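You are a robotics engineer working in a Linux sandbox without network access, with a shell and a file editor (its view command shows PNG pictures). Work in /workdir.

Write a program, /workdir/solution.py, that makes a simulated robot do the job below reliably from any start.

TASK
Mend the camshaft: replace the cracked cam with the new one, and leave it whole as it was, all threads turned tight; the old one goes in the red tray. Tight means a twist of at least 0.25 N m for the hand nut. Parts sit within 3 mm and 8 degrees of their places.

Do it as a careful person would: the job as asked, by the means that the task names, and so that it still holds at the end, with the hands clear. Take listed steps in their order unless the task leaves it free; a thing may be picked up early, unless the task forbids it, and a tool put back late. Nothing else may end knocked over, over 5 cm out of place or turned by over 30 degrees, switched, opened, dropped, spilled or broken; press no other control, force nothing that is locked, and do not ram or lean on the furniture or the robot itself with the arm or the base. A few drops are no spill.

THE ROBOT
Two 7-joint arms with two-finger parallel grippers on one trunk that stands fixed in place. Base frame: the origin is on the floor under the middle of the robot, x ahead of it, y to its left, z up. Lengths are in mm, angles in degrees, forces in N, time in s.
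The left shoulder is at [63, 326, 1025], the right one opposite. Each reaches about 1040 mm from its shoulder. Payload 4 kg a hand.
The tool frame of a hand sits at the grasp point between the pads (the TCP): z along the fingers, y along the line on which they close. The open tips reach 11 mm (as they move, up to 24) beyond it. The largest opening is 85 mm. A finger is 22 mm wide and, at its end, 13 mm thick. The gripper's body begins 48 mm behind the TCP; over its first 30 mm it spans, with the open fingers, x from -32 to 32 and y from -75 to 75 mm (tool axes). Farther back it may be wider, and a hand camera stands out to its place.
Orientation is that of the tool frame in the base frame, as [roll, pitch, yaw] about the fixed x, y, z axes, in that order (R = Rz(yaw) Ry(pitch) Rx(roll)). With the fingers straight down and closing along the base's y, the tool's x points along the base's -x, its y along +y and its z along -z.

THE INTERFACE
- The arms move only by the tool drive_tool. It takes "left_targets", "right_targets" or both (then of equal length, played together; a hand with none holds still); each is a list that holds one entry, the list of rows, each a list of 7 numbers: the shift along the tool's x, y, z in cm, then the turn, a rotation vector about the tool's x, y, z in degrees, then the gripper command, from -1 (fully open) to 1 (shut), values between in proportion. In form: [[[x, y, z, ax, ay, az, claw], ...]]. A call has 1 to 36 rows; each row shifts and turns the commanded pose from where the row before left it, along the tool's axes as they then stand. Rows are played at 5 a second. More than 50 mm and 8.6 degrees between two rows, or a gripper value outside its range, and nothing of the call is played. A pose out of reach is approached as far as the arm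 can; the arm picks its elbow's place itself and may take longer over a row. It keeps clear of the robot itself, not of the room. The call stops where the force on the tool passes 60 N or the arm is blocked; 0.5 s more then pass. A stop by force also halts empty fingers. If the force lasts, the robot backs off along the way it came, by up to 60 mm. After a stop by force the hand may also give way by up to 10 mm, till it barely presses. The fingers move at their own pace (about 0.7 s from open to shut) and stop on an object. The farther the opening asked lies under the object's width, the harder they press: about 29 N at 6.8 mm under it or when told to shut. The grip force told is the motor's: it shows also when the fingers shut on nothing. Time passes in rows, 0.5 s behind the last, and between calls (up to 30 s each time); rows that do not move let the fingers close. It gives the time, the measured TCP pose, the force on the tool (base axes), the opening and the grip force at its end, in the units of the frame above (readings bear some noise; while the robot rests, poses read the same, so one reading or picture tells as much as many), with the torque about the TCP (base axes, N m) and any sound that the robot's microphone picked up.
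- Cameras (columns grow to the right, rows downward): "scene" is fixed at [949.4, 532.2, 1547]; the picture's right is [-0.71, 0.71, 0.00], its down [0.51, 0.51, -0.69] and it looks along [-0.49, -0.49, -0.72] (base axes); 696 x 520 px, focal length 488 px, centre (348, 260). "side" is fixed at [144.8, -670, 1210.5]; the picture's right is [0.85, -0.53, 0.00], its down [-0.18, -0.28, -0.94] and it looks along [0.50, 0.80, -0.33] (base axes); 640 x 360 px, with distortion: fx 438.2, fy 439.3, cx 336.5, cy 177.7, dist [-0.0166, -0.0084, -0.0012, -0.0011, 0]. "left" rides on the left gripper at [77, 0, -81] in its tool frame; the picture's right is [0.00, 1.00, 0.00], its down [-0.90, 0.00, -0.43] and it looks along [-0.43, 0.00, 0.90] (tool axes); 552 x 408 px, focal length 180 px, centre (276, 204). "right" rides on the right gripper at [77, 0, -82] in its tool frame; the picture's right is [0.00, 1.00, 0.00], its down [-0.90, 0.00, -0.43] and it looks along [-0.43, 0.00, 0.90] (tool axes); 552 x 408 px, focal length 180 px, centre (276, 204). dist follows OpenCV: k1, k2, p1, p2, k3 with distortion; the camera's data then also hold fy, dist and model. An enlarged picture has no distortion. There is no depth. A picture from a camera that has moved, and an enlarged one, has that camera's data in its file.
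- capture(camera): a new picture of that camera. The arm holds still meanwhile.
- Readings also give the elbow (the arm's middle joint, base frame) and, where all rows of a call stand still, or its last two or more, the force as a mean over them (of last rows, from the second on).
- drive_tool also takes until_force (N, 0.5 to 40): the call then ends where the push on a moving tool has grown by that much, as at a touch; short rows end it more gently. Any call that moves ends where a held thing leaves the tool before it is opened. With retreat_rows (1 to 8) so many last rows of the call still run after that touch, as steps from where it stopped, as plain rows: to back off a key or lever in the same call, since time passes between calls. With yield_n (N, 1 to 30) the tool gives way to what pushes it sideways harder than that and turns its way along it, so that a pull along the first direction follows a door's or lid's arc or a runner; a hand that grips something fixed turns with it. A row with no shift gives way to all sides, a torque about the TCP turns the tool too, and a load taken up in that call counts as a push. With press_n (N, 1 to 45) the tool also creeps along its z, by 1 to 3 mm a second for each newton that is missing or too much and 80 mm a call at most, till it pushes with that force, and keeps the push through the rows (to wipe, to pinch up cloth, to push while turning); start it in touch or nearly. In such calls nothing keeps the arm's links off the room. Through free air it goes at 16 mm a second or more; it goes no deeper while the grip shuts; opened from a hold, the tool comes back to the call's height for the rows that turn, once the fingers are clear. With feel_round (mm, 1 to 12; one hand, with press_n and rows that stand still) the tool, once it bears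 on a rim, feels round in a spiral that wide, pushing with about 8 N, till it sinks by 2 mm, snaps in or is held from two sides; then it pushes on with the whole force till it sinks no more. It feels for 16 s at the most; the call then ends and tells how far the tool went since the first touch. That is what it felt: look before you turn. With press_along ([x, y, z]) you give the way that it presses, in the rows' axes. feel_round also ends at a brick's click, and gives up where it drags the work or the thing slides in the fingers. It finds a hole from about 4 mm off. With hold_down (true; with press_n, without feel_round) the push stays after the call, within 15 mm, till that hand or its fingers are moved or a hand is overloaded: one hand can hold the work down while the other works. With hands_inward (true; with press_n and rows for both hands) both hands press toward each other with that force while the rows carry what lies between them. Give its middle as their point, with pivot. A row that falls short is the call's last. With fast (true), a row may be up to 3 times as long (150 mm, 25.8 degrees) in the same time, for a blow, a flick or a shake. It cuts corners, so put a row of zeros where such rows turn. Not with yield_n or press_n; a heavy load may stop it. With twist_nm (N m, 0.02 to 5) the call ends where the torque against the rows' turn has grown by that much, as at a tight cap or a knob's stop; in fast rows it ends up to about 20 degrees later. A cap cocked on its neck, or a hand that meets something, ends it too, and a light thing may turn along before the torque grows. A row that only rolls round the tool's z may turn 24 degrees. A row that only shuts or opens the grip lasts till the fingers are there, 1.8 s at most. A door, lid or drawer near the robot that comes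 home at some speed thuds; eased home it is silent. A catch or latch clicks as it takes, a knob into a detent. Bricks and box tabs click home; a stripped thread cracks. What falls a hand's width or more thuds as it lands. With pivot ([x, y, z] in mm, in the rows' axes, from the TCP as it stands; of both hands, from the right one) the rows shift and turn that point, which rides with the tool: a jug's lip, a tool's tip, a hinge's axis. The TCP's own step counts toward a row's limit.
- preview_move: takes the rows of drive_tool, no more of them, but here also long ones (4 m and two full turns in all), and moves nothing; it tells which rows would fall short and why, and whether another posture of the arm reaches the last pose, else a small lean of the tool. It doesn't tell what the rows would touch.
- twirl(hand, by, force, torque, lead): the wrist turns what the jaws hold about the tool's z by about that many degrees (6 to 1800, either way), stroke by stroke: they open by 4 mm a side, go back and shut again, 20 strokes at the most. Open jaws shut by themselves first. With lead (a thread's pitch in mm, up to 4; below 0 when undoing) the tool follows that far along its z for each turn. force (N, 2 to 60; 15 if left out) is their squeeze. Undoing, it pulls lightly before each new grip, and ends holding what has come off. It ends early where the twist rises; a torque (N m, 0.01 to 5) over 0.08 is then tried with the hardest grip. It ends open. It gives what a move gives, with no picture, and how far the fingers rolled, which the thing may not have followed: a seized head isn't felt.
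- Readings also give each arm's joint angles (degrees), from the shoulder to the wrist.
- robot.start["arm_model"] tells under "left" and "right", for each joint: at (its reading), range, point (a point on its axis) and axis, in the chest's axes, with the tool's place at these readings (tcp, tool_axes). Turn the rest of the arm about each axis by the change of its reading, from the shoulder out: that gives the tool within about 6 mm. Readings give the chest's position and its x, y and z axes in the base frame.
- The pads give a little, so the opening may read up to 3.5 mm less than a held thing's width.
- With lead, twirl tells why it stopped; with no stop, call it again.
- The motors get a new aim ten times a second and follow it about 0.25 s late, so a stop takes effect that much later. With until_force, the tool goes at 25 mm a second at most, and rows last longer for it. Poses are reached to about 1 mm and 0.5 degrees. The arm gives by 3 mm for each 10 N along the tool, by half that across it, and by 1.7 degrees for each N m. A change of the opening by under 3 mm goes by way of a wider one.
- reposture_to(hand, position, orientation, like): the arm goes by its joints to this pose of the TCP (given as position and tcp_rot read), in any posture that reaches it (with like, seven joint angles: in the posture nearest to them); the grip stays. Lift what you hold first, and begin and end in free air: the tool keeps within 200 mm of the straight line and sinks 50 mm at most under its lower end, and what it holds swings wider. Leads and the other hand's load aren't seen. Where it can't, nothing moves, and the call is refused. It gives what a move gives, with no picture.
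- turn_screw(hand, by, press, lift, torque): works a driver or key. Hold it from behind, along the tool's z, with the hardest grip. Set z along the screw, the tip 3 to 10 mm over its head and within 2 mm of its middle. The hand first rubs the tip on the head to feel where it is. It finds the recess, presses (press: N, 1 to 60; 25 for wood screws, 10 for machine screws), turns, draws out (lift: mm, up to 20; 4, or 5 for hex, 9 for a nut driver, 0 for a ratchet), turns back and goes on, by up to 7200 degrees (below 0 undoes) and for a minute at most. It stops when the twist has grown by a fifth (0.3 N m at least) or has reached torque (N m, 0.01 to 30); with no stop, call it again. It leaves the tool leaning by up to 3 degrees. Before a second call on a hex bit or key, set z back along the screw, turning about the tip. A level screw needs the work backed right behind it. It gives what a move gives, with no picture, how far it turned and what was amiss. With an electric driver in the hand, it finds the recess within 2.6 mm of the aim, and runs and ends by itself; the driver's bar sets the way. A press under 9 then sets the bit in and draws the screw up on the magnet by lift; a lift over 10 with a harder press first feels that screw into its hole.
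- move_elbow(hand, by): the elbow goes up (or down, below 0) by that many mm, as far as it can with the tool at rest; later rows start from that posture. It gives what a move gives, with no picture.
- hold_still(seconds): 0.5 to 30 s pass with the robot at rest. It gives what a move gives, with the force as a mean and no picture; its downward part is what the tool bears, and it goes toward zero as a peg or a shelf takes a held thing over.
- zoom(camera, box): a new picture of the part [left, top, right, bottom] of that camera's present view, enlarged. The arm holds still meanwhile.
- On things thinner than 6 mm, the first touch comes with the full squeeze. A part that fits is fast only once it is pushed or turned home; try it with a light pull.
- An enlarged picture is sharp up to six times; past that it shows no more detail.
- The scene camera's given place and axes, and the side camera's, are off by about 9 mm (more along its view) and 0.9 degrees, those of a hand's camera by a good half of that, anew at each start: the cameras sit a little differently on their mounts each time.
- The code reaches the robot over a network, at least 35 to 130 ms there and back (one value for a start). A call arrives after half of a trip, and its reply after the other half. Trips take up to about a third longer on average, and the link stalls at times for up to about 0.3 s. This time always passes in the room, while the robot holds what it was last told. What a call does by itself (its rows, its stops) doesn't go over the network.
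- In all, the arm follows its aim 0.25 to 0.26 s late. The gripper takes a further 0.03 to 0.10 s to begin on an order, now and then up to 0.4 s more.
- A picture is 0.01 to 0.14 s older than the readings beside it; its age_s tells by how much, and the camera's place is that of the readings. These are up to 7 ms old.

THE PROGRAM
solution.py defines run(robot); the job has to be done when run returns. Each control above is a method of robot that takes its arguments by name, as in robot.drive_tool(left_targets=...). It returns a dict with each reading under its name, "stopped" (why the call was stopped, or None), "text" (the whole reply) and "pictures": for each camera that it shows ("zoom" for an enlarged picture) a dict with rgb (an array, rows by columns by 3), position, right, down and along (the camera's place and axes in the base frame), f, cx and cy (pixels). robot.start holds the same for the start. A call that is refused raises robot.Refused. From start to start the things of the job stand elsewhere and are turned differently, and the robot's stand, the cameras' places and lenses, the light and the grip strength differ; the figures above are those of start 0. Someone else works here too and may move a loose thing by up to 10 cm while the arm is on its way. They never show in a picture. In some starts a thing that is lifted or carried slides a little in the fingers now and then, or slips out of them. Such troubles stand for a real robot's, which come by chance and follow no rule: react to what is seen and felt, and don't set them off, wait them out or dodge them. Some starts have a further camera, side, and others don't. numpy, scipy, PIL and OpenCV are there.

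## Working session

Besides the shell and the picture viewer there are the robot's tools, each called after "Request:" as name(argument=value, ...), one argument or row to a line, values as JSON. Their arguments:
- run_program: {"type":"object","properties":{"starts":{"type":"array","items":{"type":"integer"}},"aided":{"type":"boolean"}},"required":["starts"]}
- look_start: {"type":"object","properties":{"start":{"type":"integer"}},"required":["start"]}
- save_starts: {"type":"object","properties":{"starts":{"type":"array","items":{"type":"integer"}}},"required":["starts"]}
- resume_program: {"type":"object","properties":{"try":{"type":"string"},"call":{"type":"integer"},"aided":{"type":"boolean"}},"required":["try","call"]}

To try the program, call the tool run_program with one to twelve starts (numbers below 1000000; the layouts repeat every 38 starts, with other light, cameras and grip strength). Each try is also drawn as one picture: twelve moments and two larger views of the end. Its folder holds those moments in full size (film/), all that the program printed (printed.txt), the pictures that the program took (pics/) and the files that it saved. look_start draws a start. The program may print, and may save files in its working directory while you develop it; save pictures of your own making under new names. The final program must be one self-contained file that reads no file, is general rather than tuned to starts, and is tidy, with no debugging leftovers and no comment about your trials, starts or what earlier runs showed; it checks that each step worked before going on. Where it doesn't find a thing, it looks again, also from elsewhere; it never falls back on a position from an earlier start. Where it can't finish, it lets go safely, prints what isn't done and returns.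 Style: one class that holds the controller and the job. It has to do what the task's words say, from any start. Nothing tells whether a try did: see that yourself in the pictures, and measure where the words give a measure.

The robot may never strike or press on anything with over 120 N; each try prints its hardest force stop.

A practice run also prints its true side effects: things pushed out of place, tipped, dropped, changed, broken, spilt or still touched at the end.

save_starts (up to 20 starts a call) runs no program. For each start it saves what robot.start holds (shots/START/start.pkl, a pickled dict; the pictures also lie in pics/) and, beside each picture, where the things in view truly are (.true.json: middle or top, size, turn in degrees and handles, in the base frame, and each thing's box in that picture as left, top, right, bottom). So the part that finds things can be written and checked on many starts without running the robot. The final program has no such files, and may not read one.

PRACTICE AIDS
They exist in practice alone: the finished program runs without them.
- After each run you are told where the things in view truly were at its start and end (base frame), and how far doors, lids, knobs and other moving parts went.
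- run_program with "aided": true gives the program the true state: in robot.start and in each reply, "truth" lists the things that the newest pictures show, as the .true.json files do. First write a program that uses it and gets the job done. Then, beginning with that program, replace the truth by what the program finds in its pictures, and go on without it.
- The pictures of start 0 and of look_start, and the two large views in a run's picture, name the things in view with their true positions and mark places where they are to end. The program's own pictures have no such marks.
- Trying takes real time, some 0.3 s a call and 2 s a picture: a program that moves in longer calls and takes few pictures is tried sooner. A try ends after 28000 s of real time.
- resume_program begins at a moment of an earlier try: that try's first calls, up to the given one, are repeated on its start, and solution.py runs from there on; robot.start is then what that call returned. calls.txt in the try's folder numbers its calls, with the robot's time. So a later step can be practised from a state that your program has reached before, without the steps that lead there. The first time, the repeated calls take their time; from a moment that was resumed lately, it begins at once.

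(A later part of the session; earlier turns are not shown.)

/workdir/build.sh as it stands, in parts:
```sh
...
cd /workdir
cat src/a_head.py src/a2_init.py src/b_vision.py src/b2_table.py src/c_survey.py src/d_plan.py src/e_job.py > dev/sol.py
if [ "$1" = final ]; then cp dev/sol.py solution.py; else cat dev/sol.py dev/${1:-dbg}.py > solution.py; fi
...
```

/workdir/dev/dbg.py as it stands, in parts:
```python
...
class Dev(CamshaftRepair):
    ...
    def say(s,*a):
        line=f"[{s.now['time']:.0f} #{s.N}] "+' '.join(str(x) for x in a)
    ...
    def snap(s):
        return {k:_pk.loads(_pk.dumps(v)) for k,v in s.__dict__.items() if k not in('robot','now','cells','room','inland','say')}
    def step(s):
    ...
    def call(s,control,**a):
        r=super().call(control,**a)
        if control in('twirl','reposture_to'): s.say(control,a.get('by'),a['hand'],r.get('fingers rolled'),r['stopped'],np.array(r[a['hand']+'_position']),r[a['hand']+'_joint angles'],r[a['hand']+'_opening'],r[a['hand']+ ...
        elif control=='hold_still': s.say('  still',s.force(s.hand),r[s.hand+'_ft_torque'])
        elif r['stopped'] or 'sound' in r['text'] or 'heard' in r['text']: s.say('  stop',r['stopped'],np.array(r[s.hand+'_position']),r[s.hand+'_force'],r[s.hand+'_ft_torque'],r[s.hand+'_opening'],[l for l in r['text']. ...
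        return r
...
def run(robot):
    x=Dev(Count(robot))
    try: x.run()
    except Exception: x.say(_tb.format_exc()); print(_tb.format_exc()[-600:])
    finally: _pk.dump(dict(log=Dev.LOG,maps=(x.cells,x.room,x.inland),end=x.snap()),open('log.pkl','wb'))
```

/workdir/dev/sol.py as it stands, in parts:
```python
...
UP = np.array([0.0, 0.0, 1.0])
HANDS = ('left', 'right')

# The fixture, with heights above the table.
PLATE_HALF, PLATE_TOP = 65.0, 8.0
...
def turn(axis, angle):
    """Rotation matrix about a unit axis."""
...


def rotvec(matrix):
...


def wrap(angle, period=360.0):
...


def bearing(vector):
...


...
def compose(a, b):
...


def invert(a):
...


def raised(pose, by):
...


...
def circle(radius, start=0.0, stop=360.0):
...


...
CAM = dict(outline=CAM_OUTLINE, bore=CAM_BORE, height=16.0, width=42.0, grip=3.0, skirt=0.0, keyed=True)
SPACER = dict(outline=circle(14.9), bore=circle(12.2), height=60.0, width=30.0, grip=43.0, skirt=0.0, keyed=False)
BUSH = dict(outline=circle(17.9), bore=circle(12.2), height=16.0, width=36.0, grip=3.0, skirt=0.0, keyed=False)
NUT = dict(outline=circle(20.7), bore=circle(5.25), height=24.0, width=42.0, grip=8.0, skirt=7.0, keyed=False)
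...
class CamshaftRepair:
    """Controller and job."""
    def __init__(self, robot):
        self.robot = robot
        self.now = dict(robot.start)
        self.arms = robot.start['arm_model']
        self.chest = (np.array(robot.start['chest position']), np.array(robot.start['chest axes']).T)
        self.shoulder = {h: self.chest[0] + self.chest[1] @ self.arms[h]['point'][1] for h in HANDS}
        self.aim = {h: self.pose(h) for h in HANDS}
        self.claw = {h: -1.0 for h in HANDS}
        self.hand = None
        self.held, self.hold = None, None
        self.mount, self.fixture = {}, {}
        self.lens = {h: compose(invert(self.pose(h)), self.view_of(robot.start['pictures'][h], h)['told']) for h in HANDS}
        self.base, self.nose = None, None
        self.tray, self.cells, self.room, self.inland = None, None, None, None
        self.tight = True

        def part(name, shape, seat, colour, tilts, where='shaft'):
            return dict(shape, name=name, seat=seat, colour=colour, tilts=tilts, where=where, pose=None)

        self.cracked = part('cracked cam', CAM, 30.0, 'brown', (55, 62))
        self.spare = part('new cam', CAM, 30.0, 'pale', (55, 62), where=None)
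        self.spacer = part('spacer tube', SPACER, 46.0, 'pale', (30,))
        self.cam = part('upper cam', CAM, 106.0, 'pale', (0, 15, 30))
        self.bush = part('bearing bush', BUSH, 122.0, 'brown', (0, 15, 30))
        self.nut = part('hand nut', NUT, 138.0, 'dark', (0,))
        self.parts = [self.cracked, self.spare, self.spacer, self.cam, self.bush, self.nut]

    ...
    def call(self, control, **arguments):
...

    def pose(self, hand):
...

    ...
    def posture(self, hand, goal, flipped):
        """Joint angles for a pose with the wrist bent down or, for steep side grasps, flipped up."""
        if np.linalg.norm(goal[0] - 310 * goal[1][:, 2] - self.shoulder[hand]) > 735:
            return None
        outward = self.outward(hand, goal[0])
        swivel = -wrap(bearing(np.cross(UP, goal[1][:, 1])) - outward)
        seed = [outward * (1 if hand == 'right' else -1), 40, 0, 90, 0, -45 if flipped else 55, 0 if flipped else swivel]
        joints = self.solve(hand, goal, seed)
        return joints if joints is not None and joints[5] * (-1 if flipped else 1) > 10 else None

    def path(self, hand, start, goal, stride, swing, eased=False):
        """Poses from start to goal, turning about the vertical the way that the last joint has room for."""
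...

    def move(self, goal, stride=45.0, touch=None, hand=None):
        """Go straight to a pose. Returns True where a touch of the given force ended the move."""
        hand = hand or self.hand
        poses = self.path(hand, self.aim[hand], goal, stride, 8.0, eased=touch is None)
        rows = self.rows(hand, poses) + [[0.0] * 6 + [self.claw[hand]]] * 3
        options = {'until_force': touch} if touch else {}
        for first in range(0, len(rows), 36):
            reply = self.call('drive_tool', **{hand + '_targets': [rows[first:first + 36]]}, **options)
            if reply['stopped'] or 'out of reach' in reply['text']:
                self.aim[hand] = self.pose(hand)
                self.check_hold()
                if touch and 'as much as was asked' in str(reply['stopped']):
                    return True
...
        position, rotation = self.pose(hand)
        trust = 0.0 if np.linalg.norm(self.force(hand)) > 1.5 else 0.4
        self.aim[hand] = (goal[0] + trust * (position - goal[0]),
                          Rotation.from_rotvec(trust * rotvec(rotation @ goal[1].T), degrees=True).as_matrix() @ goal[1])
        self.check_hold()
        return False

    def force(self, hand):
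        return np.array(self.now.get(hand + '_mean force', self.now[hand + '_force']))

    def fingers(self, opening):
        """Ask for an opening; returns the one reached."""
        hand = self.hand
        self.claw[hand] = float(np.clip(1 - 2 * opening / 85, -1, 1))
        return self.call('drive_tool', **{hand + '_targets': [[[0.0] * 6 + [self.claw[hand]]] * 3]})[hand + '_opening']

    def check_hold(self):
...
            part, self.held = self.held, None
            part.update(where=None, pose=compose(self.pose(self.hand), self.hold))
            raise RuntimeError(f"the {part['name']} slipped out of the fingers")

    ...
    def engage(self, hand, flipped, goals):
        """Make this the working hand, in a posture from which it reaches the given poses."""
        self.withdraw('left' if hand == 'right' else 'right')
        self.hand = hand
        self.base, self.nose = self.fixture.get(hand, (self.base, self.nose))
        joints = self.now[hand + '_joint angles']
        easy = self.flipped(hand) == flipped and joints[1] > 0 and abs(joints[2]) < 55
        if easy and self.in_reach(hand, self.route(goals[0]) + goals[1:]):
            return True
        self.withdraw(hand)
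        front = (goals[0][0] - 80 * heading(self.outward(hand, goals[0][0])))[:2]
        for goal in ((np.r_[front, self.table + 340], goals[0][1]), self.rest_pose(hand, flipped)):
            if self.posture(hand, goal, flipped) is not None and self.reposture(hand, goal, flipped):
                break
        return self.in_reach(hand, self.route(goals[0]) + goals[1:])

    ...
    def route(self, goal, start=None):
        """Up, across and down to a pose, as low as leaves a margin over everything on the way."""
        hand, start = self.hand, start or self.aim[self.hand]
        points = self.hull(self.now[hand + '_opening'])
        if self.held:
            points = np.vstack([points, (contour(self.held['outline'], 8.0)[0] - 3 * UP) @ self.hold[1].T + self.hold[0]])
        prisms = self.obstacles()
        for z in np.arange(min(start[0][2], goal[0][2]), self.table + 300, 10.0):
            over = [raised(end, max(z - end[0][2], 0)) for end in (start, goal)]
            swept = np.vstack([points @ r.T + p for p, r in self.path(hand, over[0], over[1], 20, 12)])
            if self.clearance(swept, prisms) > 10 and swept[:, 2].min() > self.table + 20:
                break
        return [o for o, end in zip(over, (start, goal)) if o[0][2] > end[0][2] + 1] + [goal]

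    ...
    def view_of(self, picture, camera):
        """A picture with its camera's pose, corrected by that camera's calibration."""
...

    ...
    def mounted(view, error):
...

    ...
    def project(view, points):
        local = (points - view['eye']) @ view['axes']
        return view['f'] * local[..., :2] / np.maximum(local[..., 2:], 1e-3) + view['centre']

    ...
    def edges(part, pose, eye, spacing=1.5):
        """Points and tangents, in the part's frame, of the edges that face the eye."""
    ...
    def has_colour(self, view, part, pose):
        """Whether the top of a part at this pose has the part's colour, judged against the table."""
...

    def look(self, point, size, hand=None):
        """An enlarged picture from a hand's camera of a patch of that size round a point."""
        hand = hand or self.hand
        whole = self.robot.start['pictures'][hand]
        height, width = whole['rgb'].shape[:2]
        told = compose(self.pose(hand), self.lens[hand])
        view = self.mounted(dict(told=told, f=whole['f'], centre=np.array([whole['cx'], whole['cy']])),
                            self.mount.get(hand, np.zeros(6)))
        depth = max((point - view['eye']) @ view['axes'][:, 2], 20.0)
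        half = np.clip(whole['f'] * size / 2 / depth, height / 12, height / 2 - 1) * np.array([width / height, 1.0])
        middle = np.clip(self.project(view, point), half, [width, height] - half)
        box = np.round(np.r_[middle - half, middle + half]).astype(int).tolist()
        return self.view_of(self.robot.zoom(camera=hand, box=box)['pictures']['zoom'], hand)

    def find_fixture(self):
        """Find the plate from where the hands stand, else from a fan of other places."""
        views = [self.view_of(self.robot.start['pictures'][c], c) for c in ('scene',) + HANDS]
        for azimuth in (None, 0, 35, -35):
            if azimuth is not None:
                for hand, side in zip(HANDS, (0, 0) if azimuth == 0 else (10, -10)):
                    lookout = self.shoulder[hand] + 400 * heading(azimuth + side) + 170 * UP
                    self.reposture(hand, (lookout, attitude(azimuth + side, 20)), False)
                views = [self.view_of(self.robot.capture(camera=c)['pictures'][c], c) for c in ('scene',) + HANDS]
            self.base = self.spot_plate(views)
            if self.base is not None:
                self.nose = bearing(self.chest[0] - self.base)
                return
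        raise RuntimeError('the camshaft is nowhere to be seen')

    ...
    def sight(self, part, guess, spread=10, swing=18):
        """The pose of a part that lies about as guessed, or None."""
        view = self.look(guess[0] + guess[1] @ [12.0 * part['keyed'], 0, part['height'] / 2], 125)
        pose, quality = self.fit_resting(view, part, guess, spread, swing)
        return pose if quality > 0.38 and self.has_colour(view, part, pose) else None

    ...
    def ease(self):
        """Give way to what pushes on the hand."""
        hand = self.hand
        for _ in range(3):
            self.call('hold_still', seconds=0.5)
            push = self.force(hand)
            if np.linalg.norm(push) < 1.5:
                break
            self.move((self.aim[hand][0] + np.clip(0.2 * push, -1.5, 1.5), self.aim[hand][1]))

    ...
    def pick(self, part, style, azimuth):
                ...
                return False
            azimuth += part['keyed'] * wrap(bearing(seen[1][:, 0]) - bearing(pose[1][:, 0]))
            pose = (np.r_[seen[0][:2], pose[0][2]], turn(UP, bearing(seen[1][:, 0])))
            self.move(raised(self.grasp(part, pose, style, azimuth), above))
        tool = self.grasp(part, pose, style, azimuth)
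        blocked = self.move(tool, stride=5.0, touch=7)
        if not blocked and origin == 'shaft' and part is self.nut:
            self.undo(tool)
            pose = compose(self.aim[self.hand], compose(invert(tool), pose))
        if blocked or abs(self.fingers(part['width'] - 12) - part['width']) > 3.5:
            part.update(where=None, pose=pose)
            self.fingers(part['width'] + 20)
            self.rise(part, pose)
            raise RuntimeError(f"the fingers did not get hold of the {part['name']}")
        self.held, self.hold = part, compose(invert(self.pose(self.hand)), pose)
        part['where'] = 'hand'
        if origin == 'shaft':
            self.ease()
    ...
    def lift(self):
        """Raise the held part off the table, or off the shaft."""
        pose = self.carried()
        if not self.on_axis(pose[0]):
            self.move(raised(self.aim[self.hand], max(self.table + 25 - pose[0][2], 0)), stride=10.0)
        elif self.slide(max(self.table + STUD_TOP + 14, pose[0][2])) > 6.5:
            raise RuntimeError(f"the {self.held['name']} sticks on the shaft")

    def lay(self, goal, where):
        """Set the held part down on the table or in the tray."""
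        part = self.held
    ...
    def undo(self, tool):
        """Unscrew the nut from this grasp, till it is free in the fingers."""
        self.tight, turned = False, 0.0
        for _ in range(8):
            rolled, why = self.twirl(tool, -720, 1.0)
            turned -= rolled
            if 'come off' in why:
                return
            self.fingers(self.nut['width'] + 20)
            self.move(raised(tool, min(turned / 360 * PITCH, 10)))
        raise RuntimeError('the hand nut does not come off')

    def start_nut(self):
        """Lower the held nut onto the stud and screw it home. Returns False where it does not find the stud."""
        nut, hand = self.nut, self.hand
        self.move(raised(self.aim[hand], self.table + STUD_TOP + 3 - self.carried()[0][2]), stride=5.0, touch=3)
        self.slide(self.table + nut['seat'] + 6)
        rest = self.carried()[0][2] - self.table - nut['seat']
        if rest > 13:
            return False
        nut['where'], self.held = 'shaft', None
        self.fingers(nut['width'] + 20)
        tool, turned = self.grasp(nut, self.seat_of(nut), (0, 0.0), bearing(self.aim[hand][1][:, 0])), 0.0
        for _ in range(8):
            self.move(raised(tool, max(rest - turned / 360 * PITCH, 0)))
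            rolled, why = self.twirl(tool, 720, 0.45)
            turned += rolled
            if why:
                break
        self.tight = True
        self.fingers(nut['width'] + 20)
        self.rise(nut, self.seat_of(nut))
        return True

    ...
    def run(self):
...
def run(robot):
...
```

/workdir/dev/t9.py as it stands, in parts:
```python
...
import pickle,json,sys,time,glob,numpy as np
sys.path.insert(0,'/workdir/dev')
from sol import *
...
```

Request:
run_program(
  starts=[0,3,10,14],
)

```text
start 0: the program ran to its end; ended at 582 s after 189 calls; force stops 0; side effects: none; picture: runs/010_start0/film.png
truly, at the start (base frame, mm): cam middle [663.0, 342.0, 748.0], turned -168.0 degrees; spacer tube middle [585.0, 50.0, 816.0], turned -90.0 degrees; cam middle [573.0, 50.0, 854.0], turned -90.0 degrees; bearing bush middle [585.0, 50.0, 870.0], turned -90.0 degrees; hand nut middle [585.0, 50.0, 890.0], turned -90.0 degrees; cracked cam middle [573.0, 50.0, 778.0], turned -90.0 degrees; worn tray top [600.0, -203.0, 744.0], turned -96.0 degrees
truly, at the end (base frame, mm): cam middle [663.0, 342.0, 748.0], turned -168.0 degrees; spacer tube middle [682.0, 182.0, 770.0], turned -69.0 degrees; cam middle [706.0, -64.0, 748.0], turned -120.0 degrees; bearing bush middle [549.0, 278.0, 748.0], turned -90.0 degrees; hand nut middle [587.0, 193.0, 752.0], turned -70.0 degrees; cracked cam middle [590.0, -200.0, 752.0], turned -130.0 degrees; worn tray top [600.0, -203.0, 744.0], turned -96.0 degrees
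     ~~~~~~~~~~~^^^^^^^^^^^^^^^^^^^^^
  File "solution.py", line 1156, in engage
    r=super().engage(h,f,g); s.say('engage',h,f,r,s.now[h+'_joint angles']); return r
  File "solution.py", line 286, in engage
    if easy and self.in_reach(hand, self.route(goals[0]) + goals[1:]):
                                    ~~~~~~~~~~^^^^^^^^^^
  File "solution.py", line 356, in route
    return [o for o, end in zip(over, (start, goal)) if o[0][2] > end[0][2] + 1] + [goal]
                                ^^^^
UnboundLocalError: cannot access local variable 'over' where it is not associated with a value

start 3: the program ran to its end; ended at 393 s after 97 calls; force stops 0; side effects: none; picture: runs/010_start3/film.png
truly, at the start (base frame, mm): cam middle [730.0, 59.0, 748.0], turned 79.0 degrees; spacer tube middle [635.0, -100.0, 816.0], turned -90.0 degrees; cam middle [623.0, -100.0, 854.0], turned -90.0 degrees; bearing bush middle [635.0, -100.0, 870.0], turned -90.0 degrees; hand nut middle [635.0, -100.0, 890.0], turned -90.0 degrees; cracked cam middle [623.0, -100.0, 778.0], turned -90.0 degrees; worn tray top [712.0, -363.0, 744.0], turned -84.0 degrees
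truly, at the end (base frame, mm): cam middle [730.0, 59.0, 748.0], turned 79.0 degrees; spacer tube middle [635.0, -100.0, 816.0], turned -90.0 degrees; cam middle [631.0, 126.0, 748.0], turned -50.0 degrees; bearing bush middle [624.0, 44.0, 748.0], turned -89.0 degrees; hand nut middle [602.0, -242.0, 752.0], turned -99.0 degrees; cracked cam middle [623.0, -100.0, 778.0], turned -90.0 degrees; worn tray top [712.0, -363.0, 744.0], turned -84.0 degrees
Setback: the upper cam slipped out of the fingers
     ~~~~~~~~~~~^^^^^^^^^^^^^^^^^^^^^
  File "solution.py", line 1156, in engage
    r=super().engage(h,f,g); s.say('engage',h,f,r,s.now[h+'_joint angles']); return r
  File "solution.py", line 286, in engage
    if easy and self.in_reach(hand, self.route(goals[0]) + goals[1:]):
                                    ~~~~~~~~~~^^^^^^^^^^
  File "solution.py", line 356, in route
    return [o for o, end in zip(over, (start, goal)) if o[0][2] > end[0][2] + 1] + [goal]
                                ^^^^
UnboundLocalError: cannot access local variable 'over' where it is not associated with a value

start 10: the program ran to its end; ended at 400 s after 142 calls; force stops 0; side effects: shaft nut is still touched; picture: runs/010_start10/film.png
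truly, at the start (base frame, mm): cam middle [390.0, -89.0, 748.0], turned -20.0 degrees; spacer tube middle [485.0, -100.0, 816.0], turned -90.0 degrees; cam middle [473.0, -100.0, 854.0], turned -90.0 degrees; bearing bush middle [485.0, -100.0, 870.0], turned -90.0 degrees; hand nut middle [485.0, -100.0, 890.0], turned -90.0 degrees; cracked cam middle [473.0, -100.0, 778.0], turned -90.0 degrees; worn tray top [449.0, -271.0, 744.0], turned -95.0 degrees; red tray middle [449.0, -271.0, 757.0], turned -95.0 degrees; camshaft leaflet middle [838.0, 51.0, 873.0], turned -72.0 degrees
truly, at the end (base frame, mm): cam middle [390.0, -89.0, 748.0], turned -20.0 degrees; spacer tube middle [485.0, -100.0, 816.0], turned -90.0 degrees; cam middle [473.0, -100.0, 854.0], turned -90.0 degrees; bearing bush middle [485.0, -100.0, 870.0], turned -90.0 degrees; hand nut middle [481.0, -79.0, 953.0], turned 142.0 degrees; cracked cam middle [473.0, -100.0, 778.0], turned -90.0 degrees; worn tray top [449.0, -271.0, 744.0], turned -95.0 degrees; red tray middle [449.0, -271.0, 757.0], turned -95.0 degrees; camshaft leaflet middle [838.0, 51.0, 873.0], turned -72.0 degrees
Setback: the right hand fell short of its aim
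Setback: the right hand fell short of its aim
Setback: the right hand fell short of its aim
Setback: the right hand fell short of its aim
Setback: the right hand fell short of its aim
Setback: the right hand fell short of its aim
Setback: the right hand fell short of its aim
Setback: the right hand fell short of its aim
Setback: the right hand fell short of its aim
Setback: the right hand fell short of its aim
Setback: there is no place in reach for the hand nut
 recent call last):
  File "solution.py", line 1182, in run
    try: x.run()
         ~~~~~^^
  File "solution.py", line 1123, in run
    self.withdraw(hand)
    ~~~~~~~~~~~~~^^^^^^
  File "solution.py", line 273, in withdraw
    self.move(above if self.in_reach(hand, [above]) else (above[0] - inward, above[1]), hand=hand)
    ~~~~~~~~~^^^^^^^^^^^^^^^^^^^^^^^^^^^^^^^^^^^^^^^^^^^^^^^^^^^^^^^^^^^^^^^^^^^^^^^^^^^^^^^^^^^^^
  File "solution.py", line 221, in move
    raise RuntimeError(reply['stopped'] or f'the {hand} hand fell short of its aim')
RuntimeError: the right hand fell short of its aim

start 14: the program ran to its end; ended at 488 s after 435 calls; force stops 0; side effects: shaft nut is still touched; picture: runs/010_start14/film.png
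truly, at the start (base frame, mm): cam middle [361.0, 546.0, 748.0], turned 10.0 degrees; spacer tube middle [449.0, 449.0, 816.0], turned -45.0 degrees; cam middle [440.0, 440.0, 854.0], turned -45.0 degrees; bearing bush middle [449.0, 449.0, 870.0], turned -45.0 degrees; hand nut middle [449.0, 449.0, 890.0], turned -45.0 degrees; cracked cam middle [440.0, 440.0, 778.0], turned -45.0 degrees; worn tray top [697.0, 208.0, 744.0], turned -62.0 degrees; camshaft leaflet middle [578.0, 680.0, 873.0], turned -61.0 degrees
truly, at the end (base frame, mm): cam middle [361.0, 546.0, 748.0], turned 10.0 degrees; spacer tube middle [449.0, 449.0, 816.0], turned -45.0 degrees; cam middle [440.0, 440.0, 854.0], turned -45.0 degrees; bearing bush middle [449.0, 449.0, 870.0], turned -45.0 degrees; hand nut middle [463.0, 429.0, 935.0], turned -161.0 degrees; cracked cam middle [440.0, 440.0, 778.0], turned -45.0 degrees; worn tray top [697.0, 208.0, 744.0], turned -62.0 degrees; camshaft leaflet middle [578.0, 680.0, 873.0], turned -61.0 degrees; red tray middle [697.0, 208.0, 757.0], turned -62.0 degrees
Setback: the left hand fell short of its aim
Setback: there is no place in reach for the hand nut
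Setback: there is no place in reach for the hand nut
Setback: there is no place in reach for the hand nut
Setback: there is no place in reach for the hand nut
Setback: there is no place in reach for the hand nut
Setback: there is no place in reach for the hand nut
Setback: there is no place in reach for the hand nut
Setback: there is no place in reach for the hand nut
Setback: there is no place in reach for the hand nut
Setback: there is no place in reach for the hand nut
t recent call last):
  File "solution.py", line 1182, in run
    try: x.run()
         ~~~~~^^
  File "solution.py", line 1123, in run
    self.withdraw(hand)
    ~~~~~~~~~~~~~^^^^^^
  File "solution.py", line 273, in withdraw
    self.move(above if self.in_reach(hand, [above]) else (above[0] - inward, above[1]), hand=hand)
    ~~~~~~~~~^^^^^^^^^^^^^^^^^^^^^^^^^^^^^^^^^^^^^^^^^^^^^^^^^^^^^^^^^^^^^^^^^^^^^^^^^^^^^^^^^^^^^
  File "solution.py", line 221, in move
    raise RuntimeError(reply['stopped'] or f'the {hand} hand fell short of its aim')
RuntimeError: the left hand fell short of its aim
```

```bash
cd /workdir; cut -c1-260 runs/010_start0/trace.txt | head -120; echo; cut -c1-260 runs/010_start10/trace.txt | head -40
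```

```text
[10 #4] engage right False True [31.9, 6.3, -3.0, 76.9, 0.3, 96.8, 145.2]
[34 #17] cal right [584.5  50.4 739.7] -179.9 [-2.3 -1.4  1.8  0.3 -0.7 -0. ]
[46 #20] reposture_to None left None None [ 460.9  115.1 1079.5] [33.9, 3.3, 6.1, 102.0, -0.1, 50.6, -0.2] 85.1 [-0.02, 0.01, 0.0] []
[46 #21] engage left False True [33.9, 3.3, 6.1, 102.0, -0.1, 50.6, -0.2]
[64 #34] cal left [583.3  50.8 741.3] -179.9 [-3.7  5.6 -1.6  0.1  0.2 -0. ]
[64 #35] engage left False True [18.8, 26.0, -14.1, 86.9, 8.9, 52.0, 62.6]
[72 #40] fit_rest new cam q 0.65 [663.6 330.6 741.2] shift [-0.8  1.1 -0. ] rot [ 0.   0.  -1.2] True
[72 #40] == transfer hand nut shaft -> table [583.3  50.8 879.3] -180
[72 #41] engage left False True [50.1, 10.7, 3.7, 95.8, 17.5, 59.3, -53.8]
[72 #41] pick hand nut (0, 0.0) -30
[146 #45] twirl -720 left -720.0 None [584.9  50.7 913.2] [43.9, 47.7, 35.5, 64.6, -26.9, 75.5, -161.2] 62.1 [0.01, -0.01, -0.01] []
[218 #49] twirl -720 left -720.0 None [584.8  50.5 914.5] [43.8, 47.0, 34.5, 65.3, -26.0, 74.5, -161.5] 62.1 [-0.02, 0.01, 0.0] []
[290 #53] twirl -720 left -720.0 None [585.3  50.2 919. ] [43.1, 46.9, 33.8, 64.3, -25.7, 75.5, -161.5] 62.1 [-0.01, -0.02, -0.02] []
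[309 #57] twirl -720 left -180.0 it has come off its thread and is still held [585.8  48.8 922.9] [43.8, 46.9, 34.4, 63.7, -25.2, 76.0, -162.6] 42.0 [0.02, -0.01, 0.01] []
[311 #59]   still [-0.3  0.1  0. ] [0.02, -0.02, -0.02]
[313 #60] slide to 168.0 left 0.0 part-base [  2.4  -1.7 168. ]
[313 #60] picked True 42.0 [43.7, 46.1, 34.7, 62.4, -24.8, 78.0, -163.0]
[313 #60] lay table [583.3 194.8 741.3] -160
[323 #63] fit_held hand nut q 0.77 shift [-1.9  1.5 -3.2] rot [-0.2 -0.4  0. ]
[328 #65]   stop stopped in row 9 (left hand): the force on the tool changed by as much as was asked; the commanded pose now lies on the row's line, as far along as the tool got [585.3 193.7 770.2] [0.0, 0.8, 0.2] [-0.01, 0.0, 0.01] 42.0 []
[332 #68] fit_rest hand nut q 0.46 [585.7 194.7 741.1] shift [ 2.4 -0.7 -0.1] rot [-0. -0.  0.] True
[332 #68] == transfer bearing bush shaft -> table [583.3  50.8 863.3] -180
[332 #69] engage left False True [13.2, 46.0, -2.5, 83.4, 2.6, 50.8, -6.6]
[332 #69] pick bearing bush (30, 0.0) -30
[346 #75]   still [-0.3 -0.1  0.4] [0.01, -0.01, 0.01]
[349 #76] slide to 168.0 left 0.0 part-base [ -0.3  -0.2 168.1]
[349 #76] picked True 36.0 [21.5, 27.0, -8.2, 101.8, 7.2, 21.7, -4.1]
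[349 #76] lay table [547.3 278.8 741.3] -180
[355 #79] fit_held bearing bush q 0.69 shift [ 0.3  1.  -0.7] rot [ 0.1  0.2 -0. ]
[360 #81]   stop stopped in row 8 (left hand): the force on the tool changed by as much as was asked; the commanded pose now lies on the row's line, as far along as the tool got [543.5 281.2 768.4] [-0.1, -0.3, 1.0] [0.02, -0.05, -0.03] 36.0 []
[364 #84] fit_rest bearing bush q 0.59 [547.7 279.4 741.2] shift [ 0.2 -0.1 -0.1] rot [ 0. -0.  0.] True
[364 #84] == transfer upper cam shaft -> table [583.3  50.8 847.3] -180
[376 #89] reposture_to None left None None [ 508.3   88.1 1081.3] [38.8, 10.8, -0.6, 95.6, 23.9, 52.0, -50.8] 56.0 [0.02, 0.02, -0.03] []
[376 #90] engage left False True [38.8, 10.8, -0.6, 95.6, 23.9, 52.0, -50.8]
[376 #90] pick upper cam (30, 0.0) 0
[386 #95]   still [-0.2 -1.4  0.6] [-0.02, 0.01, 0.01]
[389 #97]   still [-0.9 -2.1  0.1] [-0.03, 0.06, 0.0]
[392 #99]   still [ 0.4 -2.9 -0.1] [-0.02, 0.02, -0.02]
[397 #101] slide to 168.0 left 0.0 part-base [ -0.1  -0.9 168.2]
[397 #101] picked True 41.4 [40.1, 29.7, 4.1, 96.6, 29.6, 32.9, -59.2]
[397 #101] lay table [715.3 -69.2 741.3] 150
[402 #104] fit_held upper cam q 0.63 shift [ 0.2  0.9 -0.5] rot [ 0.2  0.4 -0.2]
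[407 #106]   stop stopped in row 8 (left hand): the force on the tool changed by as much as was asked; the commanded pose now lies on the row's line, as far along as the tool got [712.9 -68.1 767.6] [0.2, 0.4, 0.2] [0.0, 0.04, -0.01] 41.4 []
[411 #109] fit_rest upper cam q 0.81 [715.2 -68.7 741.4] shift [-0.5 -0.3  0.2] rot [ 0. -0. -0.] True
[411 #109] == transfer spacer tube shaft -> table [583.3  50.8 787.3] -180
[411 #110] engage left False True [25.7, 58.3, -12.8, 68.1, 25.2, 25.7, -19.8]
[411 #110] pick spacer tube (30, 0.0) -20
[424 #115]   still [-0.2  1.   0. ] [0.06, -0.03, 0.01]
[430 #116] slide to 168.0 left 0.0 part-base [ -0.1  -0.  167.2]
[430 #116] picked True 29.6 [25.1, 24.0, -8.5, 98.4, 19.7, 29.7, -27.1]
[430 #116] lay table [679.3 182.8 741.3] -160
[437 #120] fit_held spacer tube q 0.58 shift [ 0.9  0.5 -1.5] rot [ 0.  -0.1 -0. ]
[442 #122]   stop stopped in row 9 (left hand): the force on the tool changed by as much as was asked; the commanded pose now lies on the row's line, as far along as the tool got [673.8 181.3 809.3] [1.0, -0.5, 0.3] [-0.01, 0.02, -0.01] 29.6 []
[446 #125] fit_rest spacer tube q 0.51 [680.1 182.9 741.1] shift [-0.6  0.5 -0.2] rot [ 0. -0. -0.] True
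[446 #125] == transfer cracked cam shaft -> tray [583.3  50.8 771.3] -180
[465 #130] reposture_to None left None None [ 502.2   88.7 1081.7] [46.5, 7.1, -5.7, 118.6, -104.4, -42.3, 73.1] 50.7 [0.0, -0.01, -0.02] []
[465 #131] engage left True True [46.5, 7.1, -5.7, 118.6, -104.4, -42.3, 73.1]
[465 #131] pick cracked cam (55, 0.0) 0
[478 #136]   still [-0.3 -3.   0.2] [-0.04, 0.02, -0.06]
[481 #138]   still [-0.3 -2.7  0.4] [-0.04, 0.03, -0.06]
[484 #140]   still [-1.  -1.8  2.3] [-0.05, 0.01, -0.03]
[492 #142] slide to 168.0 left 0.0 part-base [  0.2  -0.9 167.2]
[492 #142] picked True 41.6 [49.0, 32.2, 2.0, 117.7, -72.7, -38.5, 35.5]
[492 #142] lay table [583.3 434.8 741.3] -170
[500 #145] fit_held cracked cam q 0.75 shift [-0.5  1.4  0.4] rot [ 0.1 -0.8 -0.3]
[504 #147]   stop stopped in row 8 (left hand): the force on the tool changed by as much as was asked; the commanded pose now lies on the row's line, as far along as the tool got [572.6 431.6 764.5] [0.4, 0.4, 0.8] [0.02, -0.04, 0.01] 41.6 []
[508 #150] fit_rest cracked cam q 0.68 [583.7 435.3 741.2] shift [-0.1 -0.1 -0.1] rot [ 0.  -0.   0.3] True
[508 #150] == transfer cracked cam table -> tray [583.7 435.3 741.2] -170
[519 #155] reposture_to None left None None [ 503.9  418.8 1081.1] [-14.8, 8.9, -3.5, 92.2, 0.2, 63.9, 1.0] 62.3 [0.01, -0.04, -0.02] []
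[519 #156] engage left False True [-14.8, 8.9, -3.5, 92.2, 0.2, 63.9, 1.0]
[519 #156] pick cracked cam (15, 0.0) 10
[523 #159] fit_rest cracked cam q 0.1 [583.1 435.1 741.2] shift [-0.6 -0.2  0. ] rot [-0. -0.  0.] False
[523 #159] picked False 62.3 [-11.9, 38.9, -0.1, 104.3, -1.2, 21.8, 2.6]
[523 #160] engage left False True [-11.9, 38.9, -0.1, 104.3, -1.2, 21.8, 2.6]
[529 #165] fit_rest cracked cam q 0.69 [655.  470.2 741.2] shift [-0.   0.2 -0. ] rot [ 0.  -0.  -0.2] True
[529 #165] == transfer cracked cam table -> tray [655.  470.2 741.2] -168
[537 #168] reposture_to None left None None [ 575.4  450.8 1080.7] [-12.5, 19.1, 1.6, 78.6, -1.2, 67.3, 2.6] 85.3 [-0.02, -0.01, 0.0] []
[537 #169] engage left False True [-12.5, 19.1, 1.6, 78.6, -1.2, 67.3, 2.6]
[537 #169] pick cracked cam (15, 0.0) 12
[542 #172] fit_rest cracked cam q 0.68 [655.5 471.  741.4] shift [0.5 0.8 0.2] rot [-0.   0.1 -0.1] True
[550 #176] picked True 41.4 [-13.1, 46.8, 1.1, 88.0, -2.7, 30.2, 4.2]
[550 #176] lay tray [ 599.3 -205.2  745.3] 140
[563 #180] fit_held cracked cam q 0.77 shift [-0.2  0.7  0. ] rot [0.6 0.9 1.4]
[569 #182]   stop stopped in row 15 (left hand): the force on the tool changed by as much as was asked; the commanded pose now lies on the row's line, as far along as the tool got [ 597.3 -205.7  771.8] [-0.5, 0.3, 0.0] [0.03, 0.0, -0.04] 41.4 []
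[574 #185] fit_rest cracked cam q 0.81 [ 598.8 -206.6  745.3] shift [ 0.5 -0.4  0. ] rot [0.  0.  0.3] False
[582 #189] EXC UnboundLocalError("cannot access local variable 'over' where it is not associated with a value")
[582 #189] Traceback (most recent call last):
  File "solution.py", line 1182, in run
    try: x.run()
         ~~~~~^^
  File "solution.py", line 1118, in run
    self.step()
    ~~~~~~~~~^^
  File "solution.py", line 1142, in step
    try: return super().step()
                ~~~~~~~~~~~~^^
  File "solution.py", line 1106, in step
    self.search(lost[0])
    ~~~~~~~~~~~^^^^^^^^^
  File "solution.py", line 772, in search
    if self.identify(part, self.overlook(aside)):
                           ~~~~~~~~~~~~~^^^^^^^
  File "solution.py", line 1170, in overlook
    r=super().overlook(a); s.LOG.append(('over',s.N,r)); return r
  File "solution.py", line 731, in overlook
    if self.posture(hand, goal, False) is not None and self.engage(hand, False, [goal]):
                                                       ~~~~~~~~~~~^^^^^^^^^^^^^^^^^^^^^
  File "solution.py", line 1156, in engage
    r=super().engage(h,f,g); s.say('engage',h,f,r,s.now[h+'_joint angles']); return r
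  File "solution.py", line 286, in engage
    if easy and self.in_reach(hand, self.route(goals[0]) + goals[1:]):
                                    ~~~~~~~~~~^^^^^^^^^^
  File "solution.py", line 356, in route
    return [o for o, end in zip(over, (start, goal)) if o[0][2] > end[0][2] + 1] + [goal]
                                ^^^^
UnboundLocalError: cannot access local variable 'over' where it is not associated with a value


[10 #4] engage left False True [27.0, 39.6, -13.8, 34.3, 9.1, 106.8, 144.8]
[42 #20] cal left [485.7 -99.  739.8] 179.7 [ 1.3  1.1 -8.1  0.6 -0.3  0.2]
[53 #23] reposture_to None right None None [ 364.  -165.2 1080.1] [29.8, -11.9, 1.2, 115.6, 0.5, 52.1, -0.3] 85.1 [0.0, -0.02, -0.03] []
[53 #24] engage right False True [29.8, -11.9, 1.2, 115.6, 0.5, 52.1, -0.3]
[72 #37] cal right [485.1 -99.6 740. ] 179.8 [-3.9  2.8 -1.4 -0.1 -0.4  0.1]
[72 #38] engage right False True [37.6, 11.3, 11.0, 107.5, -3.4, 45.5, -66.7]
[77 #43] fit_rest new cam q 0.76 [394.  -77.1 740. ] shift [-0.7  0.5  0. ] rot [0.  0.  1.4] True
[77 #43] == transfer hand nut shaft -> table [485.1 -99.6 878. ] 180
[90 #46] reposture_to None right None None [ 414.4 -137.  1080.2] [29.0, 12.6, 0.9, 85.7, -0.2, 81.5, 1.9] 85.1 [0.02, -0.03, 0.02] []
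[90 #47] engage right False True [29.0, 12.6, 0.9, 85.7, -0.2, 81.5, 1.9]
[90 #47] pick hand nut (0, 0.0) 390
[157 #51] twirl -720 right -720.0 None [485.1 -99.7 911.2] [-4.0, 43.2, -56.8, 90.1, 38.6, 67.5, 149.0] 61.6 [-0.04, 0.02, 0.03] []
[162 #53] EXC RuntimeError('the right hand fell short of its aim')
[162 #53] == transfer hand nut shaft -> table [485.1 -99.6 878. ] 180
[164 #55] EXC RuntimeError('the right hand fell short of its aim')
[164 #55] == transfer hand nut shaft -> table [485.1 -99.6 878. ] 180
[165 #57] EXC RuntimeError('the right hand fell short of its aim')
[165 #57] == transfer hand nut shaft -> table [485.1 -99.6 878. ] 180
[177 #61] reposture_to None right None None [ 390.2 -456.5 1119.7] [-23.4, 5.5, -2.5, 87.2, 0.2, 87.4, -0.3] 61.6 [-0.05, -0.01, -0.02] []
[180 #62] reposture_to None right None None [ 414.8 -137.3 1079.9] [26.0, 12.8, -3.0, 85.6, 0.6, 81.6, 1.0] 61.6 [0.01, -0.06, 0.01] []
[180 #63] engage right False True [26.0, 12.8, -3.0, 85.6, 0.6, 81.6, 1.0]
[180 #63] pick hand nut (0, 0.0) 390
[248 #67] twirl -720 right -720.0 None [485.5 -99.7 910.2] [-3.2, 42.8, -55.2, 89.7, 37.3, 67.3, 149.9] 61.6 [-0.02, 0.02, -0.02] []
[252 #69] EXC RuntimeError('the right hand fell short of its aim')
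[252 #69] == transfer hand nut shaft -> table [485.1 -99.6 878. ] 180
[254 #71] EXC RuntimeError('the right hand fell short of its aim')
[254 #71] == transfer hand nut shaft -> table [485.1 -99.6 878. ] 180
[255 #73] EXC RuntimeError('the right hand fell short of its aim')
[255 #73] == transfer hand nut shaft -> table [485.1 -99.6 878. ] 180
[267 #77] reposture_to None right None None [ 390.5 -456.1 1119.5] [-25.2, 5.5, -4.7, 87.2, 0.5, 87.3, -0.8] 61.6 [0.01, 0.01, 0.01] []
[270 #78] reposture_to None right None None [ 414.8 -138.1 1079.3] [26.5, 12.7, -2.3, 85.7, 0.6, 81.5, 0.9] 61.6 [0.0, 0.0, -0.03] []
[270 #79] engage right False True [26.5, 12.7, -2.3, 85.7, 0.6, 81.5, 0.9]
[270 #79] pick hand nut (0, 0.0) 390
[338 #83] twirl -720 right -720.0 None [484.9 -99.9 909.8] [-1.4, 41.6, -52.0, 89.5, 35.4, 66.7, 151.8] 61.1 [0.04, 0.01, -0.01] []
[343 #85] EXC RuntimeError('the right hand fell short of its aim')
[343 #85] == transfer hand nut shaft -> table [485.1 -99.6 878. ] 180
[344 #87] EXC RuntimeError('the right hand fell short of its aim')
[344 #87] == transfer hand nut shaft -> table [485.1 -99.6 878. ] 180
[346 #89] EXC RuntimeError('the right hand fell short of its aim')
[346 #89] == transfer hand nut shaft -> table [485.1 -99.6 878. ] 180
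```

```bash
cd /workdir && cut -c1-260 runs/010_start3/trace.txt | sed -n '14,70p'; echo; cut -c1-260 runs/010_start14/trace.txt | head -30
```

```text
[308 #57]   still [-0.1 -0.1 -0.3] [-0.04, -0.01, 0.0]
[310 #58] slide to 168.0 left 0.0 part-base [ -0.5   0.1 168.2]
[310 #58] picked True 41.3 [7.0, 52.7, -39.7, 53.2, 30.9, 82.5, 162.3]
[310 #58] lay table [ 599.  -243.8  739.6] 170
[322 #62] fit_held hand nut q 0.8 shift [-2.8 -1.  -3.4] rot [ 0.  -0.1  0. ]
[326 #64]   stop stopped in row 9 (right hand): the force on the tool changed by as much as was asked; the commanded pose now lies on the row's line, as far along as the tool got [ 601.6 -242.3  768.8] [-0.5, 0.4, 0.6] [-0.01, 0.01, -0.01] 41.3 []
[330 #67] fit_rest hand nut q 0.43 [ 601.5 -242.5  739.3] shift [ 2.8  0.8 -0.2] rot [ 0. -0. -0.] True
[330 #67] == transfer bearing bush shaft -> table [635.  -99.8 861.6] -180
[330 #68] engage right False True [10.1, 46.5, 1.8, 82.6, -1.6, 51.1, 2.2]
[330 #68] pick bearing bush (30, 0.0) 20
[344 #74]   still [0.3 0.1 0.5] [-0.01, 0.03, 0.03]
[347 #75] slide to 168.0 left 0.0 part-base [ -0.4  -0.2 167.6]
[347 #75] picked True 35.8 [22.4, 29.7, 0.2, 97.0, 2.2, 23.2, -3.4]
[347 #75] lay table [623.   44.2 739.6] -180
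[352 #78] fit_held bearing bush q 0.7 shift [-0.6  0.1 -1.9] rot [ 0.3 -0.8  0. ]
[357 #80]   stop stopped in row 9 (right hand): the force on the tool changed by as much as was asked; the commanded pose now lies on the row's line, as far along as the tool got [620.7  42.9 767.5] [0.0, 0.7, -0.4] [0.02, -0.01, -0.01] 35.4 []
[361 #83] fit_rest bearing bush q 0.7 [623.8  44.  739.6] shift [0.6 0.2 0. ] rot [ 0. -0. -0.] True
[361 #83] == transfer upper cam shaft -> table [635.  -99.8 845.6] -180
[361 #84] engage right False True [43.4, 48.8, 10.2, 89.7, 5.0, 13.8, -22.6]
[361 #84] pick upper cam (30, 0.0) 0
[374 #90]   still [-0.3  0.9  0.4] [0.01, 0.03, 0.05]
[378 #91] slide to 168.0 left 0.0 part-base [  0.3   0.5 168.4]
[378 #91] picked True 41.6 [42.3, 32.2, 20.6, 94.3, 5.2, 28.2, -31.2]
[378 #91] lay table [647.  140.2 739.6] -140
[384 #93]   stop stopped in row 9 (right hand): the held thing left the tool; the commanded pose is now the measured one [643.4 137.4 790.4] [-0.2, 0.0, -0.2] [-0.01, 0.01, 0.01] 29.4 ['heard: thud']
[384 #93] EXC RuntimeError('the upper cam slipped out of the fingers')
[393 #97] EXC UnboundLocalError("cannot access local variable 'over' where it is not associated with a value")
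[393 #97] Traceback (most recent call last):
  File "solution.py", line 1182, in run
    try: x.run()
         ~~~~~^^
  File "solution.py", line 1118, in run
    self.step()
    ~~~~~~~~~^^
  File "solution.py", line 1142, in step
    try: return super().step()
                ~~~~~~~~~~~~^^
  File "solution.py", line 1106, in step
    self.search(lost[0])
    ~~~~~~~~~~~^^^^^^^^^
  File "solution.py", line 772, in search
    if self.identify(part, self.overlook(aside)):
                           ~~~~~~~~~~~~~^^^^^^^
  File "solution.py", line 1170, in overlook
    r=super().overlook(a); s.LOG.append(('over',s.N,r)); return r
  File "solution.py", line 731, in overlook
    if self.posture(hand, goal, False) is not None and self.engage(hand, False, [goal]):
                                                       ~~~~~~~~~~~^^^^^^^^^^^^^^^^^^^^^
  File "solution.py", line 1156, in engage
    r=super().engage(h,f,g); s.say('engage',h,f,r,s.now[h+'_joint angles']); return r
  File "solution.py", line 286, in engage
    if easy and self.in_reach(hand, self.route(goals[0]) + goals[1:]):
                                    ~~~~~~~~~~^^^^^^^^^^
  File "solution.py", line 356, in route
    return [o for o, end in zip(over, (start, goal)) if o[0][2] > end[0][2] + 1] + [goal]
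                                ^^^^
UnboundLocalError: cannot access local variable 'over' where it is not associated with a value

[14 #5] engage right True True [38.5, 5.0, 29.2, 87.9, -2.5, 87.7, 4.0]
[35 #17] cal right [448.4 448.2 739.3] -135.3 [ 5.1  2.7 -3.2 -0.2  0.3  0. ]
[40 #20] engage left False True [-24.3, 6.0, 47.3, 87.9, -4.7, 88.0, 6.7]
[61 #33] cal left [448.8 448.7 740.1] -135.7 [ 3.   1.6 -5.1  0.2 -0.6  0.5]
[61 #34] engage left False True [-3.1, 1.1, 15.2, 119.5, -1.7, 43.5, 73.0]
[68 #39] fit_rest new cam q 0.59 [360.7 558.4 740.2] shift [-1.  -0.5  0. ] rot [ 0.   0.  -0.1] True
[68 #39] == transfer hand nut shaft -> table [448.8 448.7 878.1] -136
[80 #42] reposture_to None left None None [ 372.   425.7 1080.4] [-6.1, 2.1, 11.5, 98.1, -0.2, 79.9, 3.2] 85.0 [0.04, 0.01, -0.01] []
[80 #43] engage left False True [-6.1, 2.1, 11.5, 98.1, -0.2, 79.9, 3.2]
[80 #43] pick hand nut (0, 0.0) 14
[148 #47] twirl -720 left -720.0 None [449.5 449.  910.3] [24.6, 31.9, 61.2, 107.4, -32.0, 59.8, -144.6] 62.1 [0.01, 0.03, 0.02] []
[219 #51] twirl -720 left -720.0 None [448.9 448.9 914.2] [24.7, 31.4, 61.4, 107.3, -31.7, 60.3, -144.1] 62.1 [-0.01, 0.04, -0.03] []
[291 #55] twirl -720 left -720.0 None [449.2 448.9 916.7] [25.6, 31.7, 62.8, 107.0, -32.0, 61.0, -144.8] 62.1 [-0.05, -0.02, 0.02] []
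[311 #59] twirl -720 left -220.0 it has come off its thread and is still held [449.4 448.5 922.3] [32.2, 41.9, 80.9, 106.4, -43.8, 71.8, -172.0] 42.1 [0.02, 0.0, -0.02] []
[314 #61]   still [-0.2  0.2 -0.2] [0.0, 0.01, 0.03]
[315 #62] slide to 168.0 left 0.0 part-base [  0.1  -0.1 167.9]
[315 #62] picked True 42.1 [33.8, 44.4, 86.9, 105.2, -45.7, 77.0, -169.5]
[315 #62] lay table [532.8 340.7 740.1] -146
[318 #63] EXC RuntimeError('the left hand fell short of its aim')
[320 #100] EXC RuntimeError('there is no place in reach for the hand nut')
[337 #137] EXC RuntimeError('there is no place in reach for the hand nut')
[354 #174] EXC RuntimeError('there is no place in reach for the hand nut')
[371 #211] EXC RuntimeError('there is no place in reach for the hand nut')
[388 #248] EXC RuntimeError('there is no place in reach for the hand nut')
[404 #285] EXC RuntimeError('there is no place in reach for the hand nut')
[420 #322] EXC RuntimeError('there is no place in reach for the hand nut')
[436 #359] EXC RuntimeError('there is no place in reach for the hand nut')
[454 #396] EXC RuntimeError('there is no place in reach for the hand nut')
[471 #433] EXC RuntimeError('there is no place in reach for the hand nut')
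[488 #435] Traceback (most recent call last):
```

```bash
cd /workdir && python3 - <<'E'
p='src/a2_init.py'; s=open(p).read()
s=s.replace("""        self.lens = {h: compose(invert(self.pose(h)), self.view_of(robot.start['pictures'][h], h)['told']) for h in HANDS}
""","""        self.first = {c: self.view_of(robot.start['pictures'][c], c) for c in ('scene',) + HANDS}
        self.lens = {h: compose(invert(self.pose(h)), self.first[h]['told']) for h in HANDS}
""")
s=s.replace("""        swivel = -wrap(bearing(np.cross(UP, goal[1][:, 1])) - outward)
        seed = [outward * (1 if hand == 'right' else -1), 40, 0, 90, 0, -45 if flipped else 55, 0 if flipped else swivel]
""","""        swivel = 0 if flipped else wrap(bearing(np.cross(UP, goal[1][:, 1])) - outward)
        seed = [outward * MIRROR[hand], 40, 0, 90, 0, -45 if flipped else 55, swivel * MIRROR[hand]]
""")
a=s.index("    def move(self"); b=s.index("    def force(self")
s=s[:a]+'''    def move(self, goal, stride=45.0, touch=None, hand=None):
        """Go straight to a pose. Returns True where a touch of the given force ended the move."""
        hand = hand or self.hand
        return self.follow(hand, self.path(hand, self.aim[hand], goal, stride, 8.0, eased=touch is None), touch)

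    def follow(self, hand, poses, touch=None):
        start, goal = self.aim[hand], poses[-1]
        rows = self.rows(hand, poses) + [[0.0] * 6 + [self.claw[hand]]] * 3
        options = {'until_force': touch} if touch else {}
        for first in range(0, len(rows), 36):
            reply = self.call('drive_tool', **{hand + '_targets': [rows[first:first + 36]]}, **options)
            if reply['stopped'] or 'out of reach' in reply['text']:
                self.aim[hand] = self.pose(hand)
                self.check_hold(str(reply['stopped']))
                if touch and 'as much as was asked' in str(reply['stopped']):
                    way = (goal[0] - start[0]) / max(np.linalg.norm(goal[0] - start[0]), 1e-6)
                    self.aim[hand] = (start[0] + way * (way @ (self.aim[hand][0] - start[0])), goal[1])
                    return True
                raise RuntimeError(reply['stopped'] or f'the {hand} hand fell short of its aim')
        position, rotation = self.pose(hand)
        trust = 0.0 if np.linalg.norm(self.force(hand)) > 1.5 else 0.4
        self.aim[hand] = (goal[0] + trust * (position - goal[0]),
                          Rotation.from_rotvec(trust * rotvec(rotation @ goal[1].T), degrees=True).as_matrix() @ goal[1])
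        self.check_hold()
        return False

    def unwind(self, hand):
        """Roll the hand back where its last joint is near the end of its range."""
        wound = self.now[hand + '_joint angles'][6] * MIRROR[hand]
        if abs(wound) > 100:
            position, rotation = self.aim[hand]
            self.follow(hand, [(position, rotation @ turn(UP, angle)) for angle in np.linspace(0, wound, 17)[1:]])

'''+s[b:]
s=s.replace('''    def check_hold(self):
        if self.held and self.now[self.hand + '_opening'] < self.held['width'] - 8:''','''    def check_hold(self, why=''):
        if self.held and (self.now[self.hand + '_opening'] < self.held['width'] - 8 or 'left the tool' in why):''')
s=s.replace("joints[1] > 0 and","joints[1] > -25 and")
s=s.replace("for z in np.arange(min(start[0][2], goal[0][2]), self.table + 300, 10.0):","for z in np.arange(min(start[0][2], goal[0][2], self.table + 290), self.table + 300, 10.0):")
open(p,'w').write(s)
p='src/a_head.py'; s=open(p).read()
s=s.replace("HANDS = ('left', 'right')\n","HANDS = ('left', 'right')\nMIRROR = {'left': -1, 'right': 1}\n")
open(p,'w').write(s)
p='src/c_survey.py'; s=open(p).read()
a=s.index("        whole = self.robot.start"); b=s.index("        depth = max(")
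s=s[:a]+'''        height, width = self.first[hand]['rgb'].shape[:2]
        view = self.mounted(dict(self.first[hand], told=compose(self.pose(hand), self.lens[hand])),
                            self.mount.get(hand, np.zeros(6)))
'''+s[b:]
s=s.replace("whole['f']","view['f']")
s=s.replace("views = [self.view_of(self.robot.start['pictures'][c], c) for c in ('scene',) + HANDS]","views = list(self.first.values())")
s=s.replace("quality > 0.38 and self.has_colour(view, part, pose)","quality > 0.38 and (part['where'] == 'tray' or self.has_colour(view, part, pose))")
open(p,'w').write(s)
p='src/e_job.py'; s=open(p).read()
s=s.replace("if np.linalg.norm(push) < 1.5:","if np.linalg.norm(push) < 3.0:")
s=s.replace("""            raise RuntimeError(f"the {self.held['name']} sticks on the shaft")
""","""            raise RuntimeError(f"the {self.held['name']} sticks on the shaft")
        if self.held is self.nut:
            self.unwind(self.hand)
""")
s=s.replace("""            self.fingers(self.nut['width'] + 20)
            self.move(raised(tool, min(turned""","""            self.fingers(self.nut['width'] + 20)
            self.unwind(self.hand)
            self.move(raised(tool, min(turned""")
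s=s.replace("""            turned += rolled
            if why:
                break
        self.tight = True
        self.fingers(nut['width'] + 20)
""","""            turned += rolled
            self.fingers(nut['width'] + 20)
            self.unwind(hand)
            if why:
                break
        self.tight = True
""")
s=s.replace("""            pose = compose(self.aim[self.hand], compose(invert(tool), pose))
""","""            pose = raised(pose, 10.0)
""")
open(p,'w').write(s)
p='dev/dbg.py'; s=open(p).read()
s=s.replace("('robot','now','cells','room','inland','say')","('robot','cells','room','inland','say')").replace("        return {k:_pk.loads","        s.now.pop('pictures',None)\n        return {k:_pk.loads")
s=s.replace("""s.say('  stop',r['stopped'],""","""s.say('  stop',str(r['stopped']).replace('the force on the tool changed by as much as was asked','TOUCH').replace("; the commanded pose now lies on the row's line, as far along as the tool got",''),""")
s=s.replace("print(_tb.format_exc()[-600:])","print('CRASH',_tb.format_exc()[-150:])")
open(p,'w').write(s)
E
./build.sh
python3 - <<'E'
import pickle,cv2,numpy as np,sys
sys.path.insert(0,'/workdir/dev')
open('/workdir/dev/show.py','w').write('''
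import pickle,cv2,numpy as np,sys
sys.path.insert(0,'/workdir/dev')
from sol import *
SH={'cracked cam':CAM,'new cam':CAM,'upper cam':CAM,'spacer tube':SPACER,'bearing bush':BUSH,'hand nut':NUT}
def draw(v,name,pose,txt,w=400):
    x=CamshaftRepair.__new__(CamshaftRepair)
    im=np.ascontiguousarray(v['rgb'][...,::-1]).copy()
    pts,_=x.edges(SH[name],pose,v['eye'],3.0)
    for p in x.project(v,pts@pose[1].T+pose[0]): cv2.circle(im,tuple(int(round(c)) for c in np.clip(p,-999,9999)),1,(0,255,0),-1)
    im=cv2.resize(im,(w,int(w*.74)),interpolation=cv2.INTER_AREA); cv2.putText(im,txt,(4,16),0,0.5,(0,255,255),1); return im
def mont(ims,n=4):
    while len(ims)%n: ims.append(ims[0]*0)
    cv2.imwrite('/workdir/dev/m.png',np.vstack([np.hstack(ims[k:k+n]) for k in range(0,len(ims),n)]))
if __name__=='__main__':
    ims=[]
    for a in sys.argv[1:]:
        run,*sel=a.split(':'); L=pickle.load(open(f'/workdir/runs/{run}/log.pkl','rb'))['log']
        for e in L:
            if e[0] in('held','rest') and (not sel or any(s==str(e[1]) or s==e[3].split()[0] for s in sel[0].split(','))):
                ims.append(draw(e[2],e[3],e[-1][0],f"{run[4:]} #{e[1]} {e[0]} {e[-1][1]:.2f}"))
    mont(ims)
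''')
E
python3 dev/show.py 010_start0 010_start3:hand
```

```text
1144 dev/sol.py
```

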